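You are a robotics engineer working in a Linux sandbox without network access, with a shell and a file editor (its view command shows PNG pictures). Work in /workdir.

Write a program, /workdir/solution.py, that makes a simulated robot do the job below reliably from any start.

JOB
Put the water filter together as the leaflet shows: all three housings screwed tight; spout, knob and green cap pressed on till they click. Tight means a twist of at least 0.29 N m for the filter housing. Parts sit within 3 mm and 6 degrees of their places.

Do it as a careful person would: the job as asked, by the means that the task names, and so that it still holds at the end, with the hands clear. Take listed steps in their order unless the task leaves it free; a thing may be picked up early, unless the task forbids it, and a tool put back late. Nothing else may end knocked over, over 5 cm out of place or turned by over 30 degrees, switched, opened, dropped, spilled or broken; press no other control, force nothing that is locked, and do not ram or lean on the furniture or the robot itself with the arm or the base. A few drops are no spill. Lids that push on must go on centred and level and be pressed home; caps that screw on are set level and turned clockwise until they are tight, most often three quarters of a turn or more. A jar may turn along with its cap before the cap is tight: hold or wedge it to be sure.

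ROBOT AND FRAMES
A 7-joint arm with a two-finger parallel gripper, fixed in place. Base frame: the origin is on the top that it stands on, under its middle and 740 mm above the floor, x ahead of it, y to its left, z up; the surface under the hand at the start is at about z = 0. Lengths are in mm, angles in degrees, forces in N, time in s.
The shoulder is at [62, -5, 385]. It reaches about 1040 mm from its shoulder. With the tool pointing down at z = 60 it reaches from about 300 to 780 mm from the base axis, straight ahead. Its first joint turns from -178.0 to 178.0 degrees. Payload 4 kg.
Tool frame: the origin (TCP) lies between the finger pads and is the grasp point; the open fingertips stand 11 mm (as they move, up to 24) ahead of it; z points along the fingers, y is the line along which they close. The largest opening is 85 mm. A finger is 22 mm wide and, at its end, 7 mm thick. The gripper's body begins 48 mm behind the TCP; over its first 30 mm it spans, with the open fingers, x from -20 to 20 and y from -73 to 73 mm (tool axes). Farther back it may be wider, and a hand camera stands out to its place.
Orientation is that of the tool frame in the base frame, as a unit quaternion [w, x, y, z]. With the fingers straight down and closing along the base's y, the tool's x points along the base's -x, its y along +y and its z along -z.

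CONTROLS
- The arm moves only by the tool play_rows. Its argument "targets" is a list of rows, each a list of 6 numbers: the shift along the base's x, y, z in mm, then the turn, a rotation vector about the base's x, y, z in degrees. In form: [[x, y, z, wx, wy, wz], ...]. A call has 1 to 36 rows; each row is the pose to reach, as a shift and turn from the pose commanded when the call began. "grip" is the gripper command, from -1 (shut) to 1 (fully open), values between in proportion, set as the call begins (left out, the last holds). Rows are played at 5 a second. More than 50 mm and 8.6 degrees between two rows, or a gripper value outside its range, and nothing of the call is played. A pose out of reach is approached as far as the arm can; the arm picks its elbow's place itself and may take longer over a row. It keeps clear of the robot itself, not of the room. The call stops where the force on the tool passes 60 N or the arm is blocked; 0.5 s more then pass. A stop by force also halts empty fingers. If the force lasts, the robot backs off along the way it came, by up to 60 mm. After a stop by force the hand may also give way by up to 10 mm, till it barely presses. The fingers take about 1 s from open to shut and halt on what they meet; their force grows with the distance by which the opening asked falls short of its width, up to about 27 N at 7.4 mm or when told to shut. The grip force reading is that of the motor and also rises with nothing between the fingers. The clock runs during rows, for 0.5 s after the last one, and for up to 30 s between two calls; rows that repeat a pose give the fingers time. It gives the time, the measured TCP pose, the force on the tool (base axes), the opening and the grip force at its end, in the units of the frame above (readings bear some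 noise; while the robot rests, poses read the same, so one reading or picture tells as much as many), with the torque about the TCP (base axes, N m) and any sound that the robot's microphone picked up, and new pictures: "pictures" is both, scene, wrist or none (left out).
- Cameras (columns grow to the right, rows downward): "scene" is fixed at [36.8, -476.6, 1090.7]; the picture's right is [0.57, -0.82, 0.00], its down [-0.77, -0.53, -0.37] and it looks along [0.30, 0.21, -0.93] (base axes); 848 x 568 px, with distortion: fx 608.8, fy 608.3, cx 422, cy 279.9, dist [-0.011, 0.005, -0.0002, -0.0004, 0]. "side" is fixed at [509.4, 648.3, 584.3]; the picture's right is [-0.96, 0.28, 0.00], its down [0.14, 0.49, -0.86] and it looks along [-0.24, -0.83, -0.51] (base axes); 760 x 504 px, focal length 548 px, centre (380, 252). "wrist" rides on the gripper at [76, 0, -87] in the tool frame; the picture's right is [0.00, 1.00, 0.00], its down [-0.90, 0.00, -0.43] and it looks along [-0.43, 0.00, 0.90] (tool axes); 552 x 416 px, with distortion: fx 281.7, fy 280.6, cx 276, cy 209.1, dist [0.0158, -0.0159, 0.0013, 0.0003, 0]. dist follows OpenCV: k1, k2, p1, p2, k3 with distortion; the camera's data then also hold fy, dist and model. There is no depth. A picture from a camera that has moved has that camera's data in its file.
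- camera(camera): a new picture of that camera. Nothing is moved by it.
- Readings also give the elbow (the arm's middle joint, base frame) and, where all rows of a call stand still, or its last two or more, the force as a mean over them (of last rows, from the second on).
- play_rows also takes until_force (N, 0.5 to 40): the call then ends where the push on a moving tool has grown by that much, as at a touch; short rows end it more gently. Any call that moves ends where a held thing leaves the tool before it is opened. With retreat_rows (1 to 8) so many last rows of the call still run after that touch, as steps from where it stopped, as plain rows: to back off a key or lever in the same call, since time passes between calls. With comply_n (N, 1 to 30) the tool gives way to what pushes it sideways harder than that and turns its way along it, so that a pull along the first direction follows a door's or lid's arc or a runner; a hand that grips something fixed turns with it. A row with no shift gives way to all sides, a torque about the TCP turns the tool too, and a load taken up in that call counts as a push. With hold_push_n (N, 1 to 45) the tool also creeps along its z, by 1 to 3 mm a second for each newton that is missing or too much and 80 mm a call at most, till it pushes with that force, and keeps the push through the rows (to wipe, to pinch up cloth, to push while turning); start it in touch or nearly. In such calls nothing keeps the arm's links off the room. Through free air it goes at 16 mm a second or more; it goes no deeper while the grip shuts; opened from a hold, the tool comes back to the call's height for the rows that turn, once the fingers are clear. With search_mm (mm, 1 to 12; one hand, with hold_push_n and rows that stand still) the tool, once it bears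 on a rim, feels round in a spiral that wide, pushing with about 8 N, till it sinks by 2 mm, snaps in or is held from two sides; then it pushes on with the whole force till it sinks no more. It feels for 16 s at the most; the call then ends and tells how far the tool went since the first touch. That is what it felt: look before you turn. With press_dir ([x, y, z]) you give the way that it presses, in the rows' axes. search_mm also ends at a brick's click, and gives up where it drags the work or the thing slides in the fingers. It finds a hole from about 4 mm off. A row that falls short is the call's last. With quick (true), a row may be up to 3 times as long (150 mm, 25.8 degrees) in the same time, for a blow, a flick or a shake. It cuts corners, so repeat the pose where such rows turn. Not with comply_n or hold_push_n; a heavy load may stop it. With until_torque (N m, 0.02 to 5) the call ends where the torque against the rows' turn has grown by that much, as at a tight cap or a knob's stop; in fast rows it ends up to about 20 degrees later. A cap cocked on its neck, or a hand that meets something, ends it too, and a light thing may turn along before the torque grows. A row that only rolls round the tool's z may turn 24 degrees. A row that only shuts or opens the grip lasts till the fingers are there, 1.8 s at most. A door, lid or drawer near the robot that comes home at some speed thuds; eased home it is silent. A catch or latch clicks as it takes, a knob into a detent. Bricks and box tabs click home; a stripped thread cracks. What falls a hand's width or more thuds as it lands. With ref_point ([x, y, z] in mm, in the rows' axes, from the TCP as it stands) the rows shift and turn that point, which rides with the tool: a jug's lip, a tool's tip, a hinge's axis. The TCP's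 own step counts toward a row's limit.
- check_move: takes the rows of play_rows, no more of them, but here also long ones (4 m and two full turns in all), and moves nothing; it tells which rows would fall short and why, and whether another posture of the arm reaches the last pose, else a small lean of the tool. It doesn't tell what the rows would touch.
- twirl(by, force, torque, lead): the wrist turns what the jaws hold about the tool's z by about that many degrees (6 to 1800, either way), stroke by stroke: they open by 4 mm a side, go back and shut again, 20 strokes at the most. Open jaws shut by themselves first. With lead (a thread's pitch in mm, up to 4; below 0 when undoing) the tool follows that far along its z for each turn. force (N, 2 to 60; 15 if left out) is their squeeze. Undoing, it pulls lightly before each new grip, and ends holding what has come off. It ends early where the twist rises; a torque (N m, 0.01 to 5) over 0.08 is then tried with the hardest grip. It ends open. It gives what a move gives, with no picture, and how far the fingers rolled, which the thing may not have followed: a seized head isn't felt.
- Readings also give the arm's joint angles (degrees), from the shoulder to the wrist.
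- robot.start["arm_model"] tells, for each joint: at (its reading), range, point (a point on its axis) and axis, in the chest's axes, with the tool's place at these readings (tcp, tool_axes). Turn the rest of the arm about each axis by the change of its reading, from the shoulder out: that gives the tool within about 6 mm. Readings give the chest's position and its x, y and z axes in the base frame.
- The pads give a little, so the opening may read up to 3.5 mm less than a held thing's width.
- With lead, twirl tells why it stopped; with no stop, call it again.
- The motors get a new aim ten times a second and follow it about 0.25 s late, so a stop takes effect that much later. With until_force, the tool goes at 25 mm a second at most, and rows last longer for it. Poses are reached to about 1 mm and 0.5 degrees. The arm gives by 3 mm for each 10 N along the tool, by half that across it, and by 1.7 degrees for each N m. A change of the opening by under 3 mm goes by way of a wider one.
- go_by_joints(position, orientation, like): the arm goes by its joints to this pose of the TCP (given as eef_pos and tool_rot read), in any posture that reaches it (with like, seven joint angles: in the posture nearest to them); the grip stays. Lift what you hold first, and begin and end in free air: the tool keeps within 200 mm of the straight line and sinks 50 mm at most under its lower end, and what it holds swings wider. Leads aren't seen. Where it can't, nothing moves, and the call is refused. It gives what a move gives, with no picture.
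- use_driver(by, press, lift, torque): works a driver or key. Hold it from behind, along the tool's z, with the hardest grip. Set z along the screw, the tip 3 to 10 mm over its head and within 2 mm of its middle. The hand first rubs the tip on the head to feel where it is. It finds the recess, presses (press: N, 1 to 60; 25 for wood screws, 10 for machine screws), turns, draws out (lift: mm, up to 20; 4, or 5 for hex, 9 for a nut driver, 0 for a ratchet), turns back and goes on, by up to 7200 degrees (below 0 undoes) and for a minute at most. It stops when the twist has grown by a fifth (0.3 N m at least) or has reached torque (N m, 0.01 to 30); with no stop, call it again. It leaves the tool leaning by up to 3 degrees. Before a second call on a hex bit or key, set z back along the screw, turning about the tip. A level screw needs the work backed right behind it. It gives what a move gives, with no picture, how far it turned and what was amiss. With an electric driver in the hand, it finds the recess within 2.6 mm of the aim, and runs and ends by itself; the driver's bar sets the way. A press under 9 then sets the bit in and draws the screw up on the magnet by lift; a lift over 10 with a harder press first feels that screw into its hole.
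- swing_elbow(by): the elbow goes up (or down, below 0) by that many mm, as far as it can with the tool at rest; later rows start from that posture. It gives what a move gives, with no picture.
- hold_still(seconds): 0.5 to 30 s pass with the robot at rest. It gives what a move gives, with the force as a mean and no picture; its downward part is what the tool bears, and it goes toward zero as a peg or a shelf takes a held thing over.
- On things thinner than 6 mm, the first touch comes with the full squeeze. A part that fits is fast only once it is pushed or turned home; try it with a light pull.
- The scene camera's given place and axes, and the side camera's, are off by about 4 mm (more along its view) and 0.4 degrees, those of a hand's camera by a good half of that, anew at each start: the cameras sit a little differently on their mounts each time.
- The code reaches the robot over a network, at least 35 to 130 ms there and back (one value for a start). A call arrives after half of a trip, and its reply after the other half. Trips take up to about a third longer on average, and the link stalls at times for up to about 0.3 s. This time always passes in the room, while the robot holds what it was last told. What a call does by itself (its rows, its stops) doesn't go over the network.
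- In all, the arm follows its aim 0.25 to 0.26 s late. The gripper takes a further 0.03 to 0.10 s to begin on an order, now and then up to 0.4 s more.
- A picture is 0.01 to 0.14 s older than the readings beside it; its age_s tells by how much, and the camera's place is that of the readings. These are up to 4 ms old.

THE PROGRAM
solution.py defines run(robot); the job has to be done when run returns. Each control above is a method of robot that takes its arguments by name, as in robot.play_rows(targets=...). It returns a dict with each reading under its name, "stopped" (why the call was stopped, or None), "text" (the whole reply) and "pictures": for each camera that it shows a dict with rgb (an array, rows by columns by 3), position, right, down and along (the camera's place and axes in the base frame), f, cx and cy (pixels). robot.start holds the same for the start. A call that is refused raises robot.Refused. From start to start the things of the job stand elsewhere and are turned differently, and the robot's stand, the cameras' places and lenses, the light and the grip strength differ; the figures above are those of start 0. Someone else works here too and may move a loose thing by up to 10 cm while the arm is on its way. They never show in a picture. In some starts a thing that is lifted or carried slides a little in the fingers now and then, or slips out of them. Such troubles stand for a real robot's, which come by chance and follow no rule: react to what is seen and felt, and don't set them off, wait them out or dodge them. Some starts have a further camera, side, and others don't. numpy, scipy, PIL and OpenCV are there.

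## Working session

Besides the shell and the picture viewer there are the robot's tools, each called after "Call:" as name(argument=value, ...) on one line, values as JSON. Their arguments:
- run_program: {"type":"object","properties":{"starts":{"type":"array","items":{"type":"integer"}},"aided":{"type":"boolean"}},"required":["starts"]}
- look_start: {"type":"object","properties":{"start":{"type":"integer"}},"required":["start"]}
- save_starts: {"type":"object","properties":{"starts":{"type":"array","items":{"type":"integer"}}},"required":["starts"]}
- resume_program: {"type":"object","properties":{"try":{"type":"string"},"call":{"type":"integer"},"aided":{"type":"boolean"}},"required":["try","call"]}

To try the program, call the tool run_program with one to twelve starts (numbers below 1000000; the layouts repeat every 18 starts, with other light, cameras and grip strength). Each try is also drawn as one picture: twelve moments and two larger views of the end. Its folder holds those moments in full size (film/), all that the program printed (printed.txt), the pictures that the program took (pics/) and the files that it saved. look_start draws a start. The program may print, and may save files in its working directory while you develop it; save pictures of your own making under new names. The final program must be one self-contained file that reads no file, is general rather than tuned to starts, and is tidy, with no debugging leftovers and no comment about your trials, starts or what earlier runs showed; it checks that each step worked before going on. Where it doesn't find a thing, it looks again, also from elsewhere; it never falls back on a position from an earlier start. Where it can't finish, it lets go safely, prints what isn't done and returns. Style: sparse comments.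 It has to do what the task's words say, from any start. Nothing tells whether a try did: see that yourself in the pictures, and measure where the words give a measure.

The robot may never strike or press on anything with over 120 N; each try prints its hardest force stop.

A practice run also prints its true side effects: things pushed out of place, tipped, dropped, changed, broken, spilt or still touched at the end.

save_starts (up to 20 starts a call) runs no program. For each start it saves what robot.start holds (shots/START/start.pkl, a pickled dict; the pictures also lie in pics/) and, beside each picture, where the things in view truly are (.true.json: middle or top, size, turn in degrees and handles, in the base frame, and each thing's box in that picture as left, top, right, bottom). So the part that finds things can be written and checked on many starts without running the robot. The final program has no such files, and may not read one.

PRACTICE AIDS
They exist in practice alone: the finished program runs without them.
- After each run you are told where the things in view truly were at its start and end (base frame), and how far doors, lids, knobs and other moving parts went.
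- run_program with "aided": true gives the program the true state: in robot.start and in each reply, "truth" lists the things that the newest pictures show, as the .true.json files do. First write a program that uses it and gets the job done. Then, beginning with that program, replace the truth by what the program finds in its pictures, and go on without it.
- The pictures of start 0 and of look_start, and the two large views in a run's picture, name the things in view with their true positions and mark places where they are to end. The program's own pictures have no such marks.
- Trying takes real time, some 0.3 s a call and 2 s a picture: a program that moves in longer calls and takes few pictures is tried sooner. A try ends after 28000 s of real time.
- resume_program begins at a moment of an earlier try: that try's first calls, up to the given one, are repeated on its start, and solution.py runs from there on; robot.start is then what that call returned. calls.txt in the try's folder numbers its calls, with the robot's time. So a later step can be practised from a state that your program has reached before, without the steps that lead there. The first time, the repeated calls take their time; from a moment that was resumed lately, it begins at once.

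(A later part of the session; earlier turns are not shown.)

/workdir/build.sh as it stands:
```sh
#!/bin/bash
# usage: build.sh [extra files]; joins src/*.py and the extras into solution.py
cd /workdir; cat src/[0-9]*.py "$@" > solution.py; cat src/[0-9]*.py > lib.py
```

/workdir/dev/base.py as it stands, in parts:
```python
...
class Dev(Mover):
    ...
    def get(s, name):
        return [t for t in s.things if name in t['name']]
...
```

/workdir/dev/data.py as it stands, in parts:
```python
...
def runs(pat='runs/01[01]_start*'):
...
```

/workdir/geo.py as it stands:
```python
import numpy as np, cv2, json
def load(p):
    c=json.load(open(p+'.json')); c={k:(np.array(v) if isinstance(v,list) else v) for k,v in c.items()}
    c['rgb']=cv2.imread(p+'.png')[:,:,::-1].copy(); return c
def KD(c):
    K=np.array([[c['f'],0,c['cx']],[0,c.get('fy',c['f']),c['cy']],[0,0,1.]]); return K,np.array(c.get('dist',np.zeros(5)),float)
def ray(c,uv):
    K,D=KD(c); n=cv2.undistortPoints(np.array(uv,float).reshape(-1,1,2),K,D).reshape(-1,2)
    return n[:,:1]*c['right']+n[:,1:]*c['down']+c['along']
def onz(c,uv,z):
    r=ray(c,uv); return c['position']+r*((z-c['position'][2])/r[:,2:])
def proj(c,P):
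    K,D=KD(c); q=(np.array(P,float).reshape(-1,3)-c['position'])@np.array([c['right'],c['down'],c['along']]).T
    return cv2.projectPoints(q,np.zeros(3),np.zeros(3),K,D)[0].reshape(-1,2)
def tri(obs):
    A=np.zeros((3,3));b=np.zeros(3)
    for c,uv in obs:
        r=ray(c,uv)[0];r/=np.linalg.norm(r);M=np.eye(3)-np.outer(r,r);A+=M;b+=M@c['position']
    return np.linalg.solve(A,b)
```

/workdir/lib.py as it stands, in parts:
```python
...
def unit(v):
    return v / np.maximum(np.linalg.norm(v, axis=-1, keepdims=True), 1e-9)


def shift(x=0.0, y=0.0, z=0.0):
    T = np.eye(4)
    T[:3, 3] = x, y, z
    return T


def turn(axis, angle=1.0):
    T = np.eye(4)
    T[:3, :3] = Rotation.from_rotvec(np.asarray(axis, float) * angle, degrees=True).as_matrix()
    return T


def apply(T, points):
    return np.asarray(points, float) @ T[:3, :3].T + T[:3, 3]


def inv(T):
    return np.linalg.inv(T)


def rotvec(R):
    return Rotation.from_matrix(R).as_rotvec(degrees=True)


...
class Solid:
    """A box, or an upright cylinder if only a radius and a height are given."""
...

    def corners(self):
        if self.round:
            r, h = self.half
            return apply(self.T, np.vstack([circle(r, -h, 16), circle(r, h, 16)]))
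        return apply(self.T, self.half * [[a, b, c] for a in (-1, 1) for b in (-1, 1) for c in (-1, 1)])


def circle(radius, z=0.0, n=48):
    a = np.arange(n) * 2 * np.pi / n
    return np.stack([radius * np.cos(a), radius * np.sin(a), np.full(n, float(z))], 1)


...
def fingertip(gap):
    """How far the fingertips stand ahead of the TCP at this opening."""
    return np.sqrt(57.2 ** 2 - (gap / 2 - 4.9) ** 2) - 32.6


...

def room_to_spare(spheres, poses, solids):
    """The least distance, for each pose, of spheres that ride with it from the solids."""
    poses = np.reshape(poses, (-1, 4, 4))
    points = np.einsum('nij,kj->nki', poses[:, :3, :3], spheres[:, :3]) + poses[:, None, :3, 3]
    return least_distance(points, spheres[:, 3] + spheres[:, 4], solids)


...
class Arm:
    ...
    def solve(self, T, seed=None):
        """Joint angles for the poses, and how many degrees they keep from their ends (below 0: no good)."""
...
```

```bash
cd /workdir; python3 - <<'E'
s=open('src/20_arm.py').read()
s=s.replace('''    def corners(self):
        if self.round:
            r, h = self.half
            return apply(self.T, np.vstack([circle(r, -h, 16), circle(r, h, 16)]))
        return apply(self.T, self.half * [[a, b, c] for a in (-1, 1) for b in (-1, 1) for c in (-1, 1)])
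''','''    def hides(self, points, eye):
        p = (points - self.T[:3, 3]) @ self.T[:3, :3]
        d = (eye - self.T[:3, 3]) @ self.T[:3, :3] - p + 1e-7
        half = self.half[[0, 0, 1]] if self.round else self.half
        a, b = (-half - p) / d, (half - p) / d
        enter, leave = np.maximum(np.minimum(a, b).max(-1), 0), np.minimum(np.maximum(a, b).min(-1), 1)
        if not self.round:
            return enter < leave
        p, d = p[..., :2], d[..., :2]
        nearest = np.clip(-(p * d).sum(-1) / (d * d).sum(-1), enter, leave)
        return (enter < leave) & (np.linalg.norm(p + nearest[..., None] * d, axis=-1) < half[0])
''')
s=s.replace('''def room_to_spare(''','''def hand_solids(T, gap):
    """What of the hand may hide things from its camera."""
    tip, inner = fingertip(gap), gap / 2
    solids = [Solid(T, (-22, -45, -100), (23, 45, -45))]
    for side in (T, T @ turn(Z, 180)):
        solids += [Solid(side, (-12.5, inner + 0.3, tip - 40), (12.5, inner + 9, tip + 1.5)),
                   Solid(side, (-16, inner + 7, tip - 50), (16, inner + 15, tip - 20)),
                   Solid(side, (-21, inner - 1, tip - 62), (21, inner + 27, tip - 36)),
                   Solid(side, (-21, inner / 2 + 5, -70), (21, inner / 2 + 52, tip - 47))]
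    return solids


def room_to_spare(''')
open('src/20_arm.py','w').write(s)
E
cat > src/50_view.py <<'E'
# ---------------------------------------------------------------- pictures

class View:
    """A picture with its camera, and what of the hand is in the way."""

    def __init__(self, picture, hand=()):
        self.rgb = cv2.GaussianBlur(picture['rgb'].astype(np.float32), (0, 0), 0.6)
        self.given = shift(*picture['position'])
        self.given[:3, :3] = Rotation.from_matrix(
            np.transpose([picture['right'], picture['down'], picture['along']])).as_matrix()
        self.T = self.given
        self.hand = list(hand)
        self.focal = np.array([picture['f'], picture.get('fy', picture['f'])])
        self.centre = np.array([picture['cx'], picture['cy']]) - 0.5
        self.dist = np.array(picture.get('dist', np.zeros(5)), float)
        self.channels = {}

    @property
    def eye(self):
        return self.T[:3, 3]

    def project(self, points, T=None):
        T = self.T if T is None else T
        p = (np.asarray(points, float) - T[:3, 3]) @ T[:3, :3]
        depth = np.maximum(p[..., 2], 1)
        x, y = np.clip(p[..., 0] / depth, -30, 30), np.clip(p[..., 1] / depth, -30, 30)
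        k1, k2, p1, p2, k3 = self.dist
        r2 = np.minimum(x * x + y * y, 2)
        gain = 1 + r2 * (k1 + r2 * (k2 + r2 * k3))
        bent = np.stack([x * gain + 2 * p1 * x * y + p2 * (r2 + 2 * x * x),
                         y * gain + 2 * p2 * x * y + p1 * (r2 + 2 * y * y)], -1)
        return bent * self.focal + self.centre

    def sees(self, points, solids=()):
        pixels = self.project(points)
        seen = ((pixels > 4) & (pixels < np.array(self.rgb.shape[1::-1]) - 5)).all(-1)
        for solid in [*self.hand, *solids]:
            seen[seen] = ~solid.hides(points[seen], self.eye)
        return seen

    def channel(self, name):
        if name not in self.channels:
            r, g, b = np.moveaxis(np.log(self.rgb + 6), 2, 0)
            self.channels[name] = CHANNELS[name](r - g, b - g + 0.06, (r + g + b) / 3).astype(np.float32)
        return self.channels[name]

    def sample(self, name, pixels):
        image = self.channel(name)
        flat = np.reshape(pixels, (-1, 2)).astype(np.float32)
        grid = np.resize(flat, (len(flat) // 512 + 1, 512, 2))
        values = cv2.remap(image, grid[..., 0], grid[..., 1], cv2.INTER_LINEAR, borderMode=cv2.BORDER_REPLICATE)
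        return values.reshape(-1, *image.shape[2:])[:len(flat)].reshape(pixels.shape[:-1] + image.shape[2:])


def ramp(x, low, high):
    return np.clip((x - low) / (high - low), 0, 1)


# Each is made of the logarithms of red over green, blue over green, and brightness.
CHANNELS = {
    'pale': lambda u, v, w: v - u,
    'blue': lambda u, v, w: np.maximum(v - u, -0.1),
    'red': lambda u, v, w: np.maximum(u + v, -0.1),
    'green': lambda u, v, w: np.maximum(-u - v, -0.1),
    'orange': lambda u, v, w: 1.2 * (u - v),
    'dark': lambda u, v, w: -w,
    'light': lambda u, v, w: w,
    'any': lambda u, v, w: np.dstack([2 * u, 2 * v, 1.5 * w]),
    'neutral': lambda u, v, w: ramp(np.hypot(u, v), 0.3, 0.15),
}


class Hull:
    """A convex piece, told from what is behind it by a channel."""

    def __init__(self, cloud, channel):
        self.cloud, self.channel = cloud, channel

    def outline(self, view, T):
        """Points of the silhouette in the thing's frame, and their outward normals in the picture."""
        pixels = view.project(apply(T, self.cloud))
        order = cv2.convexHull(pixels.astype(np.float32), returnPoints=False)[:, 0]
        order = np.append(order, order[0])
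        along = np.append(0, np.cumsum(np.linalg.norm(np.diff(self.cloud[order], axis=0), axis=1) + 1e-9))
        marks = np.linspace(0, along[-1], int(np.clip(along[-1] / 2.5, 40, 220)), endpoint=False)
        points = np.stack([np.interp(marks, along, self.cloud[order, k]) for k in range(3)], 1)
        tangent = unit(np.diff(pixels[order], axis=0))[np.searchsorted(along, marks, 'right') - 1]
        return points, tangent[:, ::-1] * [1, -1]


class Tube:
    """A round tube along a line of points."""

    def __init__(self, line, radius, channel):
        self.line, self.radius, self.channel = line, radius, channel

    def outline(self, view, T):
        across = self.radius * unit(np.cross(np.gradient(self.line, axis=0), apply(inv(T), view.eye) - self.line))
        points = np.vstack([self.line + across, self.line - across])
        return points, unit(view.project(apply(T, points)) - view.project(apply(T, np.vstack([self.line] * 2))))


def find_edges(view, pixels, normals, channel, reach):
    """Where the channel falls most steeply along each normal: the offset in pixels, and the fall."""
    s = np.arange(-reach - 1.5, reach + 1.6, 0.5)
    profile = view.sample(channel, pixels[:, None] + s[:, None] * normals[:, None])
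    fall = profile[:, :-4] - profile[:, 4:]
    if fall.ndim == 3:
        fall = np.linalg.norm(fall, axis=2)
    s = s[3:-3]
    peaks = fall[:, 1:-1] * ((fall[:, 1:-1] >= fall[:, :-2]) & (fall[:, 1:-1] >= fall[:, 2:]))
    rows, k = np.arange(len(fall)), (np.sqrt(np.maximum(peaks, 0)) * (1 - 0.4 * (s / reach) ** 2)).argmax(1)
    a, b, c = fall[rows, k], fall[rows, k + 1], fall[rows, k + 2]
    return s[k] + 0.25 * np.clip((c - a) / np.maximum(2 * b - a - c, 1e-6), -1, 1), peaks[rows, k]


def moved(p):
    return shift(*p[:3]) @ turn(p[3:6])


class Fit:
    """Moves a thing until its outlines lie on edges in the views.

    It may shift and turn in the frame axes by about leeway; with six more figures the camera's mount may too.
    score is the share of the visible outline that lies on an edge, seen the share that is visible.
    """

    def __init__(self, views, pieces, T, axes, leeway, solids=(), reaches=(7, 4, 2.5, 2)):
        leeway = np.array([*leeway, 0, 0, 0, 0, 0, 0][:12], float)
        free = np.flatnonzero(leeway)
        local, p = inv(axes) @ T, np.zeros(12)

        def misses(p):
            pose, mount = axes @ moved(p) @ local, moved(p[6:])
            return np.concatenate([((view.project(apply(pose, points), view.T @ mount) - pixels) * normals).sum(1)
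                                   for view, points, pixels, normals, _ in found])

        self.T, self.mount, self.score, self.seen = T, np.eye(4), 0.0, 0.0
        for reach in reaches:
            found, total = [], 0
            for view in views:
                for piece in pieces:
                    points, normals = piece.outline(view, self.T)
                    seen = view.sees(apply(self.T, points), solids)
                    total += len(seen)
                    if seen.any():
                        points, normals = points[seen], normals[seen]
                        pixels = view.project(apply(self.T, points), view.T @ self.mount)
                        offset, fall = find_edges(view, pixels, normals, piece.channel, reach)
                        found.append((view, points, pixels + offset[:, None] * normals, normals, fall))
            if not found:
                return
            sure = ramp(np.concatenate([entry[-1] for entry in found]), 0.03, 0.12)
            for _ in range(3):
                miss = misses(p)
                weight = sure / (1 + (miss / (0.25 * reach)) ** 2) / reach
                J = np.stack([misses(p + 0.1 * np.eye(12)[k]) - miss for k in free], 1) * 10
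                p[free] -= np.linalg.solve(J.T * weight @ J + np.diag(leeway[free] ** -2.0),
                                           J.T * weight @ miss + p[free] / leeway[free] ** 2)
            self.T, self.mount = axes @ moved(p) @ local, moved(p[6:])
            self.score = float(np.mean(sure * ramp(np.abs(misses(p)), 1.3, 0.6)))
            self.seen = len(sure) / total


E
cat > dev/util.py <<'E'
import sys; sys.path.insert(0,'/workdir')
from lib import *
import geo, glob, json
CAM = shift(76, 0, -87); CAM[:3, :3] = Rotation.from_matrix(np.transpose([[0,1,0],[-.9026,0,-.4305],[-.4305,0,.9026]])).as_matrix()
def V(f, gap=85, pose=None):
    v = View(geo.load(f[:-4] if f.endswith('.png') else f))
    if 'wrist' in f:
        v.tool = v.given @ inv(CAM) if pose is None else np.array(pose)
        v.hand = hand_solids(v.tool, gap)
    return v
def canvas(view, scale=2, gamma=.7):
    return cv2.resize((255*(view.rgb[:,:,::-1]/255)**gamma).astype(np.uint8),None,fx=scale,fy=scale,interpolation=cv2.INTER_CUBIC)
def draw(view, pts, col=(0,255,255), im=None, scale=2, r=12):
    if im is None: im=canvas(view, scale)
    for p in pts:
        if np.isfinite(p).all() and np.abs(p).max()<5000: cv2.circle(im,tuple(np.round(((p+.5)*scale-.5)*16).astype(int).tolist()),r,col,-1,cv2.LINE_AA,4)
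    return im
def overlay(view, pieces, T, scale=2, im=None, solids=(), col=(0,255,255)):
    if im is None: im=canvas(view, scale)
    for pc in pieces:
        P=apply(T,pc.outline(view,T)[0]); s=view.sees(P,solids)
        draw(view,view.project(P[s]),col,im,scale); draw(view,view.project(P[~s]),(0,0,255),im,scale)
    return im
def crop(im, view, P, size, scale):
    c=((view.project(np.array(P,float))+.5)*scale).astype(int); im=cv2.copyMakeBorder(im,size,size,size,size,0); c=np.clip(c,0,np.array(im.shape[1::-1])-2*size)+size
    return im[c[1]-size//2:c[1]+size//2,c[0]-size//2:c[0]+size//2].copy()
def label(im, text):
    cv2.putText(im,str(text),(4,15),0,.45,(0,0,0),3); cv2.putText(im,str(text),(4,15),0,.45,(0,255,255),1); return im
def tile(ims,cols,out='/workdir/pics/a.png'):
    h=max(i.shape[0] for i in ims);w=max(i.shape[1] for i in ims)
    ims=[cv2.copyMakeBorder(i,0,h-i.shape[0],0,w-i.shape[1],0) for i in ims]
    while len(ims)%cols: ims.append(ims[0]*0)
    cv2.imwrite(out,np.vstack([np.hstack(ims[i:i+cols]) for i in range(0,len(ims),cols)]))
E
./build.sh; cat > t10.py <<'E'
from dev.util import *
ims=[]
for n,gap in (('013',17.7),('086',35),('044',58),('196',74)):
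    v=V(f'runs/009_start5/pics/{n}_wrist.png',gap)
    u,w=np.meshgrid(np.arange(552),np.arange(416)); P=apply(v.T,np.dstack([(u-v.centre[0])/281,(w-v.centre[1])/281,np.ones_like(u)])*500)
    m=v.sees(P).astype(np.uint8); im=canvas(v,1.5,.5); m=cv2.resize(m,None,fx=1.5,fy=1.5)
    cv2.drawContours(im,cv2.findContours(m,cv2.RETR_LIST,cv2.CHAIN_APPROX_NONE)[0],-1,(0,255,255),1); ims.append(im[280:])
v=V('runs/010_start14/pics/007_wrist.png');P=apply(v.T,np.dstack([(u-v.centre[0])/281,(w-v.centre[1])/281,np.ones_like(u)])*500)
m=v.sees(P).astype(np.uint8); im=canvas(v,1.5,.5); m=cv2.resize(m,None,fx=1.5,fy=1.5)
cv2.drawContours(im,cv2.findContours(m,cv2.RETR_LIST,cv2.CHAIN_APPROX_NONE)[0],-1,(0,255,255),1); ims.append(im[280:])
tile(ims,2)
from dev.data import *
for r in runs()[:4]:
    l=r['log'][0]; v=V(r['files'][0]); M=inv(np.array(l['pose']))@v.given; print(np.round(M[:3,3],1),np.round(rotvec((inv(CAM)@M)[:3,:3]),2))
E
python3 t10.py
```

```text
[ 75.   -0.4 -87.2] [ 0.   -0.03  0.03]
[ 76.5   0.2 -87.3] [-0.04 -0.    0.09]
[ 75.2   0.6 -87.3] [-0.02  0.03 -0.12]
[ 76.4  -0.3 -87.3] [-0.01  0.01  0.17]
```

View /workdir/pics/a.png

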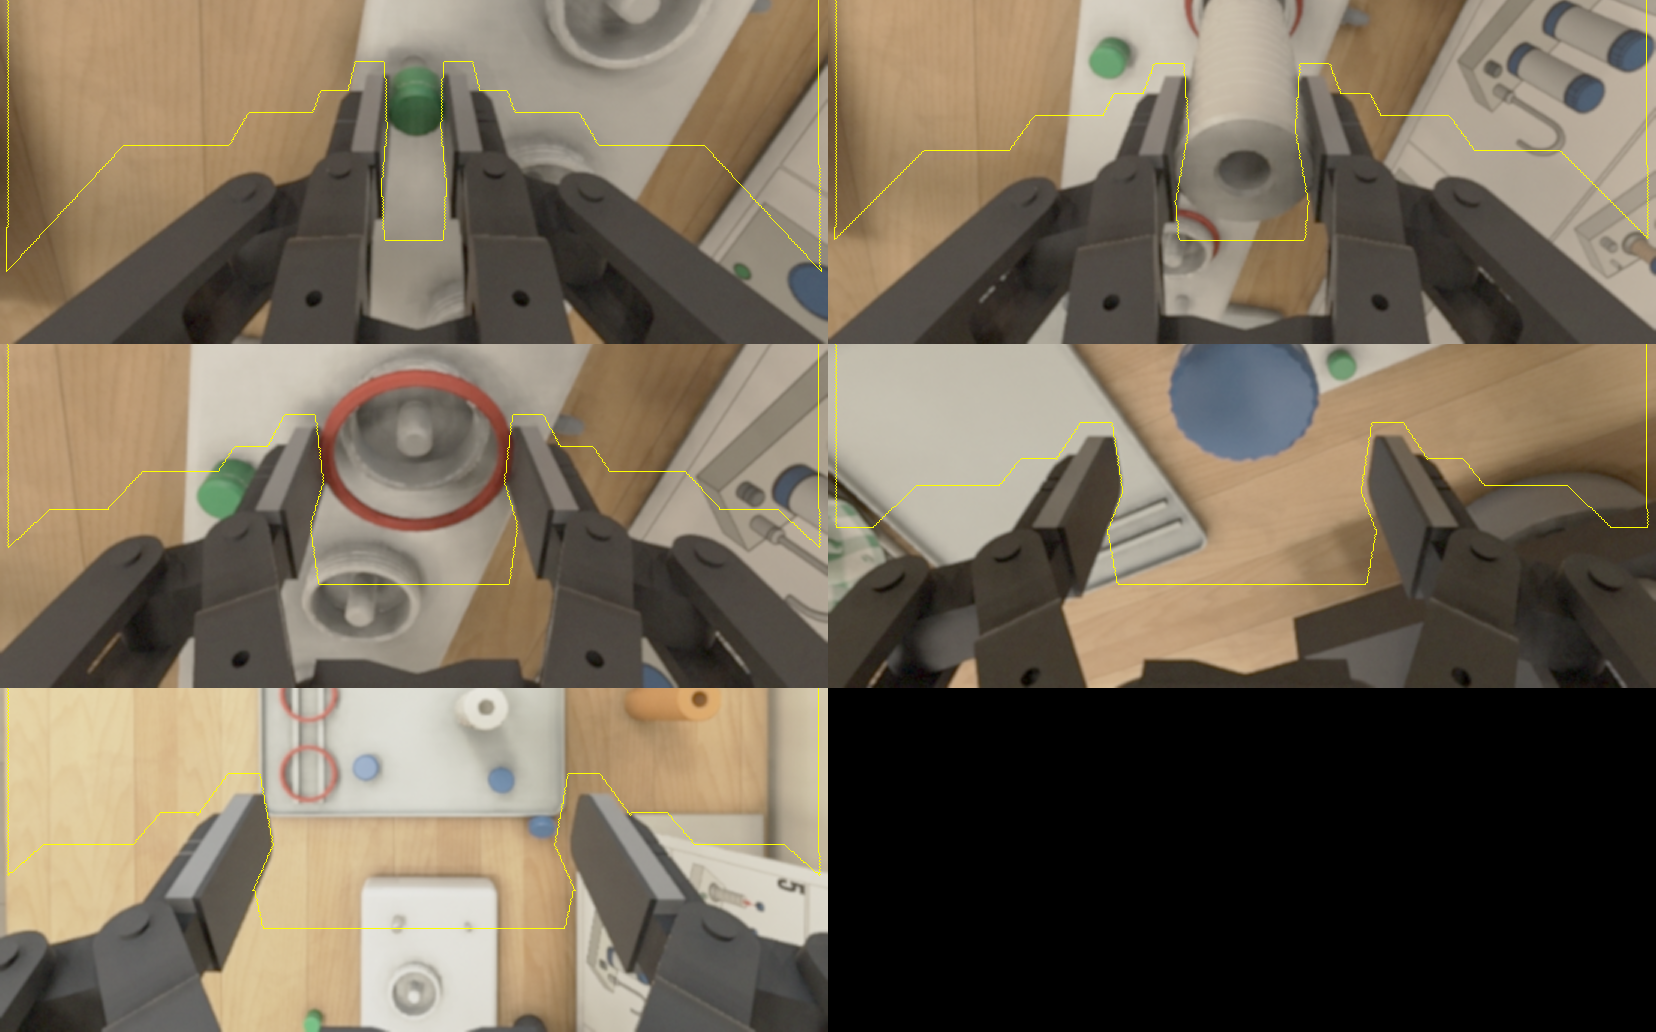

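```bash
cd /workdir && ls && cat build.sh && wc -l src/*.py dev/*.py && cat src/10_head.py src/20_arm.py
```

```text
build.sh
dev
explore_head.py
geo.py
lib.py
mont.py
pics
rect.py
runs
shots
solution.py
src
start0
t1.py
t10.py
t2.py
t3.py
t4.py
t5.py
t6.py
t7.py
t8.py
t9.py
truth.py
#!/bin/bash
# usage: build.sh [extra files]; joins src/*.py and the extras into solution.py
cd /workdir; cat src/[0-9]*.py "$@" > solution.py; cat src/[0-9]*.py > lib.py
   73 src/10_head.py
  172 src/20_arm.py
  125 src/30_motion.py
   20 src/40_room.py
  164 src/50_view.py
   47 dev/base.py
   15 dev/data.py
   16 dev/e1.py
  104 dev/e2.py
   25 dev/e3.py
   35 dev/e4.py
   33 dev/util.py
  829 total
"""Puts the water filter together as its leaflet shows. Lengths in mm, angles in degrees."""
import re

import cv2
import numpy as np
from scipy.optimize import least_squares
from scipy.spatial.transform import Rotation

X, Y, Z = np.eye(3)


class Trouble(Exception):
    """A step that did not work."""


# ---------------------------------------------------------------- poses

def unit(v):
    return v / np.maximum(np.linalg.norm(v, axis=-1, keepdims=True), 1e-9)


def shift(x=0.0, y=0.0, z=0.0):
    T = np.eye(4)
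    T[:3, 3] = x, y, z
    return T


def turn(axis, angle=1.0):
    T = np.eye(4)
    T[:3, :3] = Rotation.from_rotvec(np.asarray(axis, float) * angle, degrees=True).as_matrix()
    return T


def apply(T, points):
    return np.asarray(points, float) @ T[:3, :3].T + T[:3, 3]


def inv(T):
    return np.linalg.inv(T)


def rotvec(R):
    return Rotation.from_matrix(R).as_rotvec(degrees=True)


def wrap(angle):
    return (angle + 180) % 360 - 180


def heading(v):
    return np.degrees(np.arctan2(v[..., 1], v[..., 0]))


def angle_between(a, b):
    return np.degrees(np.arccos(np.clip(unit(a) @ unit(b), -1, 1)))


def standing(point, axis=Z, yaw=0.0):
    """The frame at point whose z is axis, leant there by the shortest way."""
    return shift(*point) @ turn(unit(np.cross(Z, axis) + 1e-9 * X), angle_between(Z, axis)) @ turn(Z, yaw)


def pointing(yaw, tilt=0.0):
    """Tool pointing down, its camera behind it as seen along yaw, the fingers tilted forward."""
    return turn(Z, yaw) @ turn(Y, 180 - tilt)


def between(A, B, step=45.0, step_angle=8.0):
    """Poses on the straight way from A to B, without A."""
    d, w = B[:3, 3] - A[:3, 3], rotvec(B[:3, :3] @ A[:3, :3].T)
    n = int(max(np.linalg.norm(d) / step, np.linalg.norm(w) / step_angle)) + 1
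    return [shift(*(A[:3, 3] + d * s)) @ turn(w, s) @ shift(*-A[:3, 3]) @ A for s in np.arange(1, n + 1) / n]


# ---------------------------------------------------------------- the arm and what is in its way

class Solid:
    """A box, or an upright cylinder if only a radius and a height are given."""

    def __init__(self, T, low, high):
        low, high = np.array(low, float), np.array(high, float)
        self.round = len(low) == 2
        middle = (0, 0, (low[1] + high[1]) / 2) if self.round else (low + high) / 2
        self.half = np.array([high[0], (high[1] - low[1]) / 2]) if self.round else (high - low) / 2
        self.T = T @ shift(*middle)

    def distance(self, points):
        p = (points - self.T[:3, 3]) @ self.T[:3, :3]
        if self.round:
            p = np.stack([np.hypot(p[..., 0], p[..., 1]), p[..., 2]], -1)
        d = np.abs(p) - self.half
        return np.linalg.norm(np.maximum(d, 0), axis=-1) + np.minimum(d.max(-1), 0)

    def hides(self, points, eye):
        p = (points - self.T[:3, 3]) @ self.T[:3, :3]
        d = (eye - self.T[:3, 3]) @ self.T[:3, :3] - p + 1e-7
        half = self.half[[0, 0, 1]] if self.round else self.half
        a, b = (-half - p) / d, (half - p) / d
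        enter, leave = np.maximum(np.minimum(a, b).max(-1), 0), np.minimum(np.maximum(a, b).min(-1), 1)
        if not self.round:
            return enter < leave
        p, d = p[..., :2], d[..., :2]
        nearest = np.clip(-(p * d).sum(-1) / (d * d).sum(-1), enter, leave)
        return (enter < leave) & (np.linalg.norm(p + nearest[..., None] * d, axis=-1) < half[0])


def circle(radius, z=0.0, n=48):
    a = np.arange(n) * 2 * np.pi / n
    return np.stack([radius * np.cos(a), radius * np.sin(a), np.full(n, float(z))], 1)


def post(T, radius, low, high):
    return Solid(T, (0, low), (radius, high))


ROBOT_BODY = [Solid(np.eye(4), (-97, -134, 0), (123, 222, 100)), post(shift(60), 52, 100, 440),
              post(shift(-62, 174), 45, 100, 1100)]


def fingertip(gap):
    """How far the fingertips stand ahead of the TCP at this opening."""
    return np.sqrt(57.2 ** 2 - (gap / 2 - 4.9) ** 2) - 32.6


def hand_spheres(gap):
    """The hand as rows of x, y, z, radius and the room to spare that is wanted there."""
    tip, inner = fingertip(gap), gap / 2
    rows = [(0, y, -70, 22, 4) for y in (-22, 0, 22)]
    rows += [(0, 0, z, 42, 8) for z in (-115, -150, -190, -230, -270)]
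    rows += [(55, y, -149, 22, 8) for y in (-30, 0, 30)]
    rows += [(82, 0, -98, 22, 6), (55, 0, -110, 10, 6), (-42, 0, -92, 20, 6), (-42, 0, -108, 20, 6)]
    for side in (-1, 1):
        rows += [(x, side * (inner + r), tip - back, r, 0) for x in (-7.5, 0, 7.5)
                 for back, r in ((3.5, 3.5), (12, 4), (21, 4.5), (31, 5))]
        for x in (-8, 8):
            rows += [(x, side * (inner + 17), tip - 48, 13, 3), (x, side * (inner / 2 + 39), -58, 13, 4),
                     (x, side * 60, -78, 13, 4)]
    return np.array(rows, float)


def hand_solids(T, gap):
    """What of the hand may hide things from its camera."""
    tip, inner = fingertip(gap), gap / 2
    solids = [Solid(T, (-22, -45, -100), (23, 45, -45))]
    for side in (T, T @ turn(Z, 180)):
        solids += [Solid(side, (-12.5, inner + 0.3, tip - 40), (12.5, inner + 9, tip + 1.5)),
                   Solid(side, (-16, inner + 7, tip - 50), (16, inner + 15, tip - 20)),
                   Solid(side, (-21, inner - 1, tip - 62), (21, inner + 27, tip - 36)),
                   Solid(side, (-21, inner / 2 + 5, -70), (21, inner / 2 + 52, tip - 47))]
    return solids


def room_to_spare(spheres, poses, solids):
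    """The least distance, for each pose, of spheres that ride with it from the solids."""
    poses = np.reshape(poses, (-1, 4, 4))
    points = np.einsum('nij,kj->nki', poses[:, :3, :3], spheres[:, :3]) + poses[:, None, :3, 3]
    return least_distance(points, spheres[:, 3] + spheres[:, 4], solids)


def least_distance(points, radii, solids):
    least = np.full(len(points), 60.0)
    middle = points.mean(1)
    reach = (np.linalg.norm(points - middle[:, None], axis=-1) + radii).max(1)
    for solid in solids:
        near = solid.distance(middle) - reach < least
        if near.any():
            least[near] = np.minimum(least[near], (solid.distance(points[near]) - radii).min(1))
    return least


class Arm:
    """Kinematics, for many postures at once."""
    SPARE = np.array([10, 10, 10, 1.5, 10, 8, 22])

    def __init__(self, start):
        model = start['arm_model']
        chest = shift(*start['chest position'])
        chest[:3, :3] = np.transpose(start['chest axes'])
        self.at = np.array(model['at'])
        self.low, self.high = np.transpose(model['range']) + [self.SPARE, -self.SPARE]
        self.points = apply(chest, model['point'])
        self.axes = unit(np.array(model['axis']) @ chest[:3, :3].T)
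        tool = shift(*model['tcp'])
        tool[:3, :3] = Rotation.from_matrix(np.transpose(model['tool_axes'])).as_matrix()
        self.tool = chest @ tool
        self.foot = np.append(self.points[0, :2], self.points[1, 2])
        self.upper, self.fore = np.linalg.norm(self.points[[3, 5]] - self.points[[1, 3]], axis=1)
        self.hand = np.linalg.norm(self.tool[:3, 3] - self.points[5])

    def forward(self, q):
        """Tool poses, and the joints' points and axes."""
        q = np.radians(np.atleast_2d(q) - self.at)
        R, t = np.tile(np.eye(3), (len(q), 1, 1)), np.zeros((len(q), 3))
        points, axes = [], []
        for k, (point, axis) in enumerate(zip(self.points, self.axes)):
            points.append(R @ point + t)
            axes.append(R @ axis)
            K = np.cross(np.eye(3), axis)
            R = R @ (np.eye(3) + np.sin(q[:, k, None, None]) * K + (1 - np.cos(q[:, k, None, None])) * (K @ K))
            t = points[-1] - R @ point
        T = np.tile(np.eye(4), (len(q), 1, 1))
        T[:, :3, :3], T[:, :3, 3] = R @ self.tool[:3, :3], R @ self.tool[:3, 3] + t
        return T, np.stack(points, 1), np.stack(axes, 1)

    def elbow_up(self, T):
        """Postures near those that reach the poses with the elbow straight up."""
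        wrist = T[:, :3, 3] - self.hand * T[:, :3, 2] - self.foot
        a, b = self.upper, self.fore
        d = np.clip(np.linalg.norm(wrist, axis=1), a - b + 1, a + b - 1)
        q = np.zeros((len(T), 7))
        q[:, 0] = np.arctan2(wrist[:, 1], wrist[:, 0])
        q[:, 1] = np.arctan2(np.hypot(wrist[:, 0], wrist[:, 1]), wrist[:, 2]) \
            - np.arccos((a * a + d * d - b * b) / (2 * a * d))
        q[:, 3] = np.pi - np.arccos((a * a + b * b - d * d) / (2 * a * b))
        forearm = Rotation.from_euler('ZY', np.c_[q[:, 0], q[:, 1] + q[:, 3]]).as_matrix()
        local = forearm.transpose(0, 2, 1) @ T[:, :3, :3]
        q[:, 5] = np.arctan2(local[:, 0, 2], local[:, 2, 2])
        roll = Rotation.from_euler('y', -q[:, 5]).as_matrix() @ local
        q[:, 6] = np.arctan2(roll[:, 1, 0], -roll[:, 0, 0])
        return np.degrees(q)

    def solve(self, T, seed=None):
        """Joint angles for the poses, and how many degrees they keep from their ends (below 0: no good)."""
        T = np.reshape(T, (-1, 4, 4))
        q = self.elbow_up(T) if seed is None else np.array(np.broadcast_to(seed, (len(T), 7)), float)
        for _ in range(9):
            now, points, axes = self.forward(q)
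            error = np.c_[(T[:, :3, 3] - now[:, :3, 3]) / 300,
                          np.cross(now[:, :3, :3], T[:, :3, :3], axis=1).sum(2) / 2]
            J = np.concatenate([np.cross(axes, now[:, None, :3, 3] - points) / 300, axes], 2)
            step = J @ np.linalg.solve(J.transpose(0, 2, 1) @ J + 2e-3 * np.eye(6), error[..., None])
            q += np.degrees(np.clip(step[..., 0], -0.4, 0.4))
        if seed is None:
            q = wrap(q)
        spare = np.minimum(q - self.low, self.high - q).min(1)
        return q, np.where((np.linalg.norm(error, axis=1) < 0.006) & (q[:, 3] > 14), spare, -99)

    def room(self, q, solids):
        """Room to spare for the links."""
        _, points, _ = self.forward(q)
        shoulder, elbow, wrist = points[:, 1], points[:, 3], points[:, 5]
        chain = [shoulder + (elbow - shoulder) * s for s in (0.5, 0.75, 1)]
        chain += [elbow + (wrist - elbow) * s for s in (0.25, 0.5, 0.75, 1)]
        return least_distance(np.stack(chain, 1), np.array([70, 75, 85, 70, 60, 60, 68]), solids)
```

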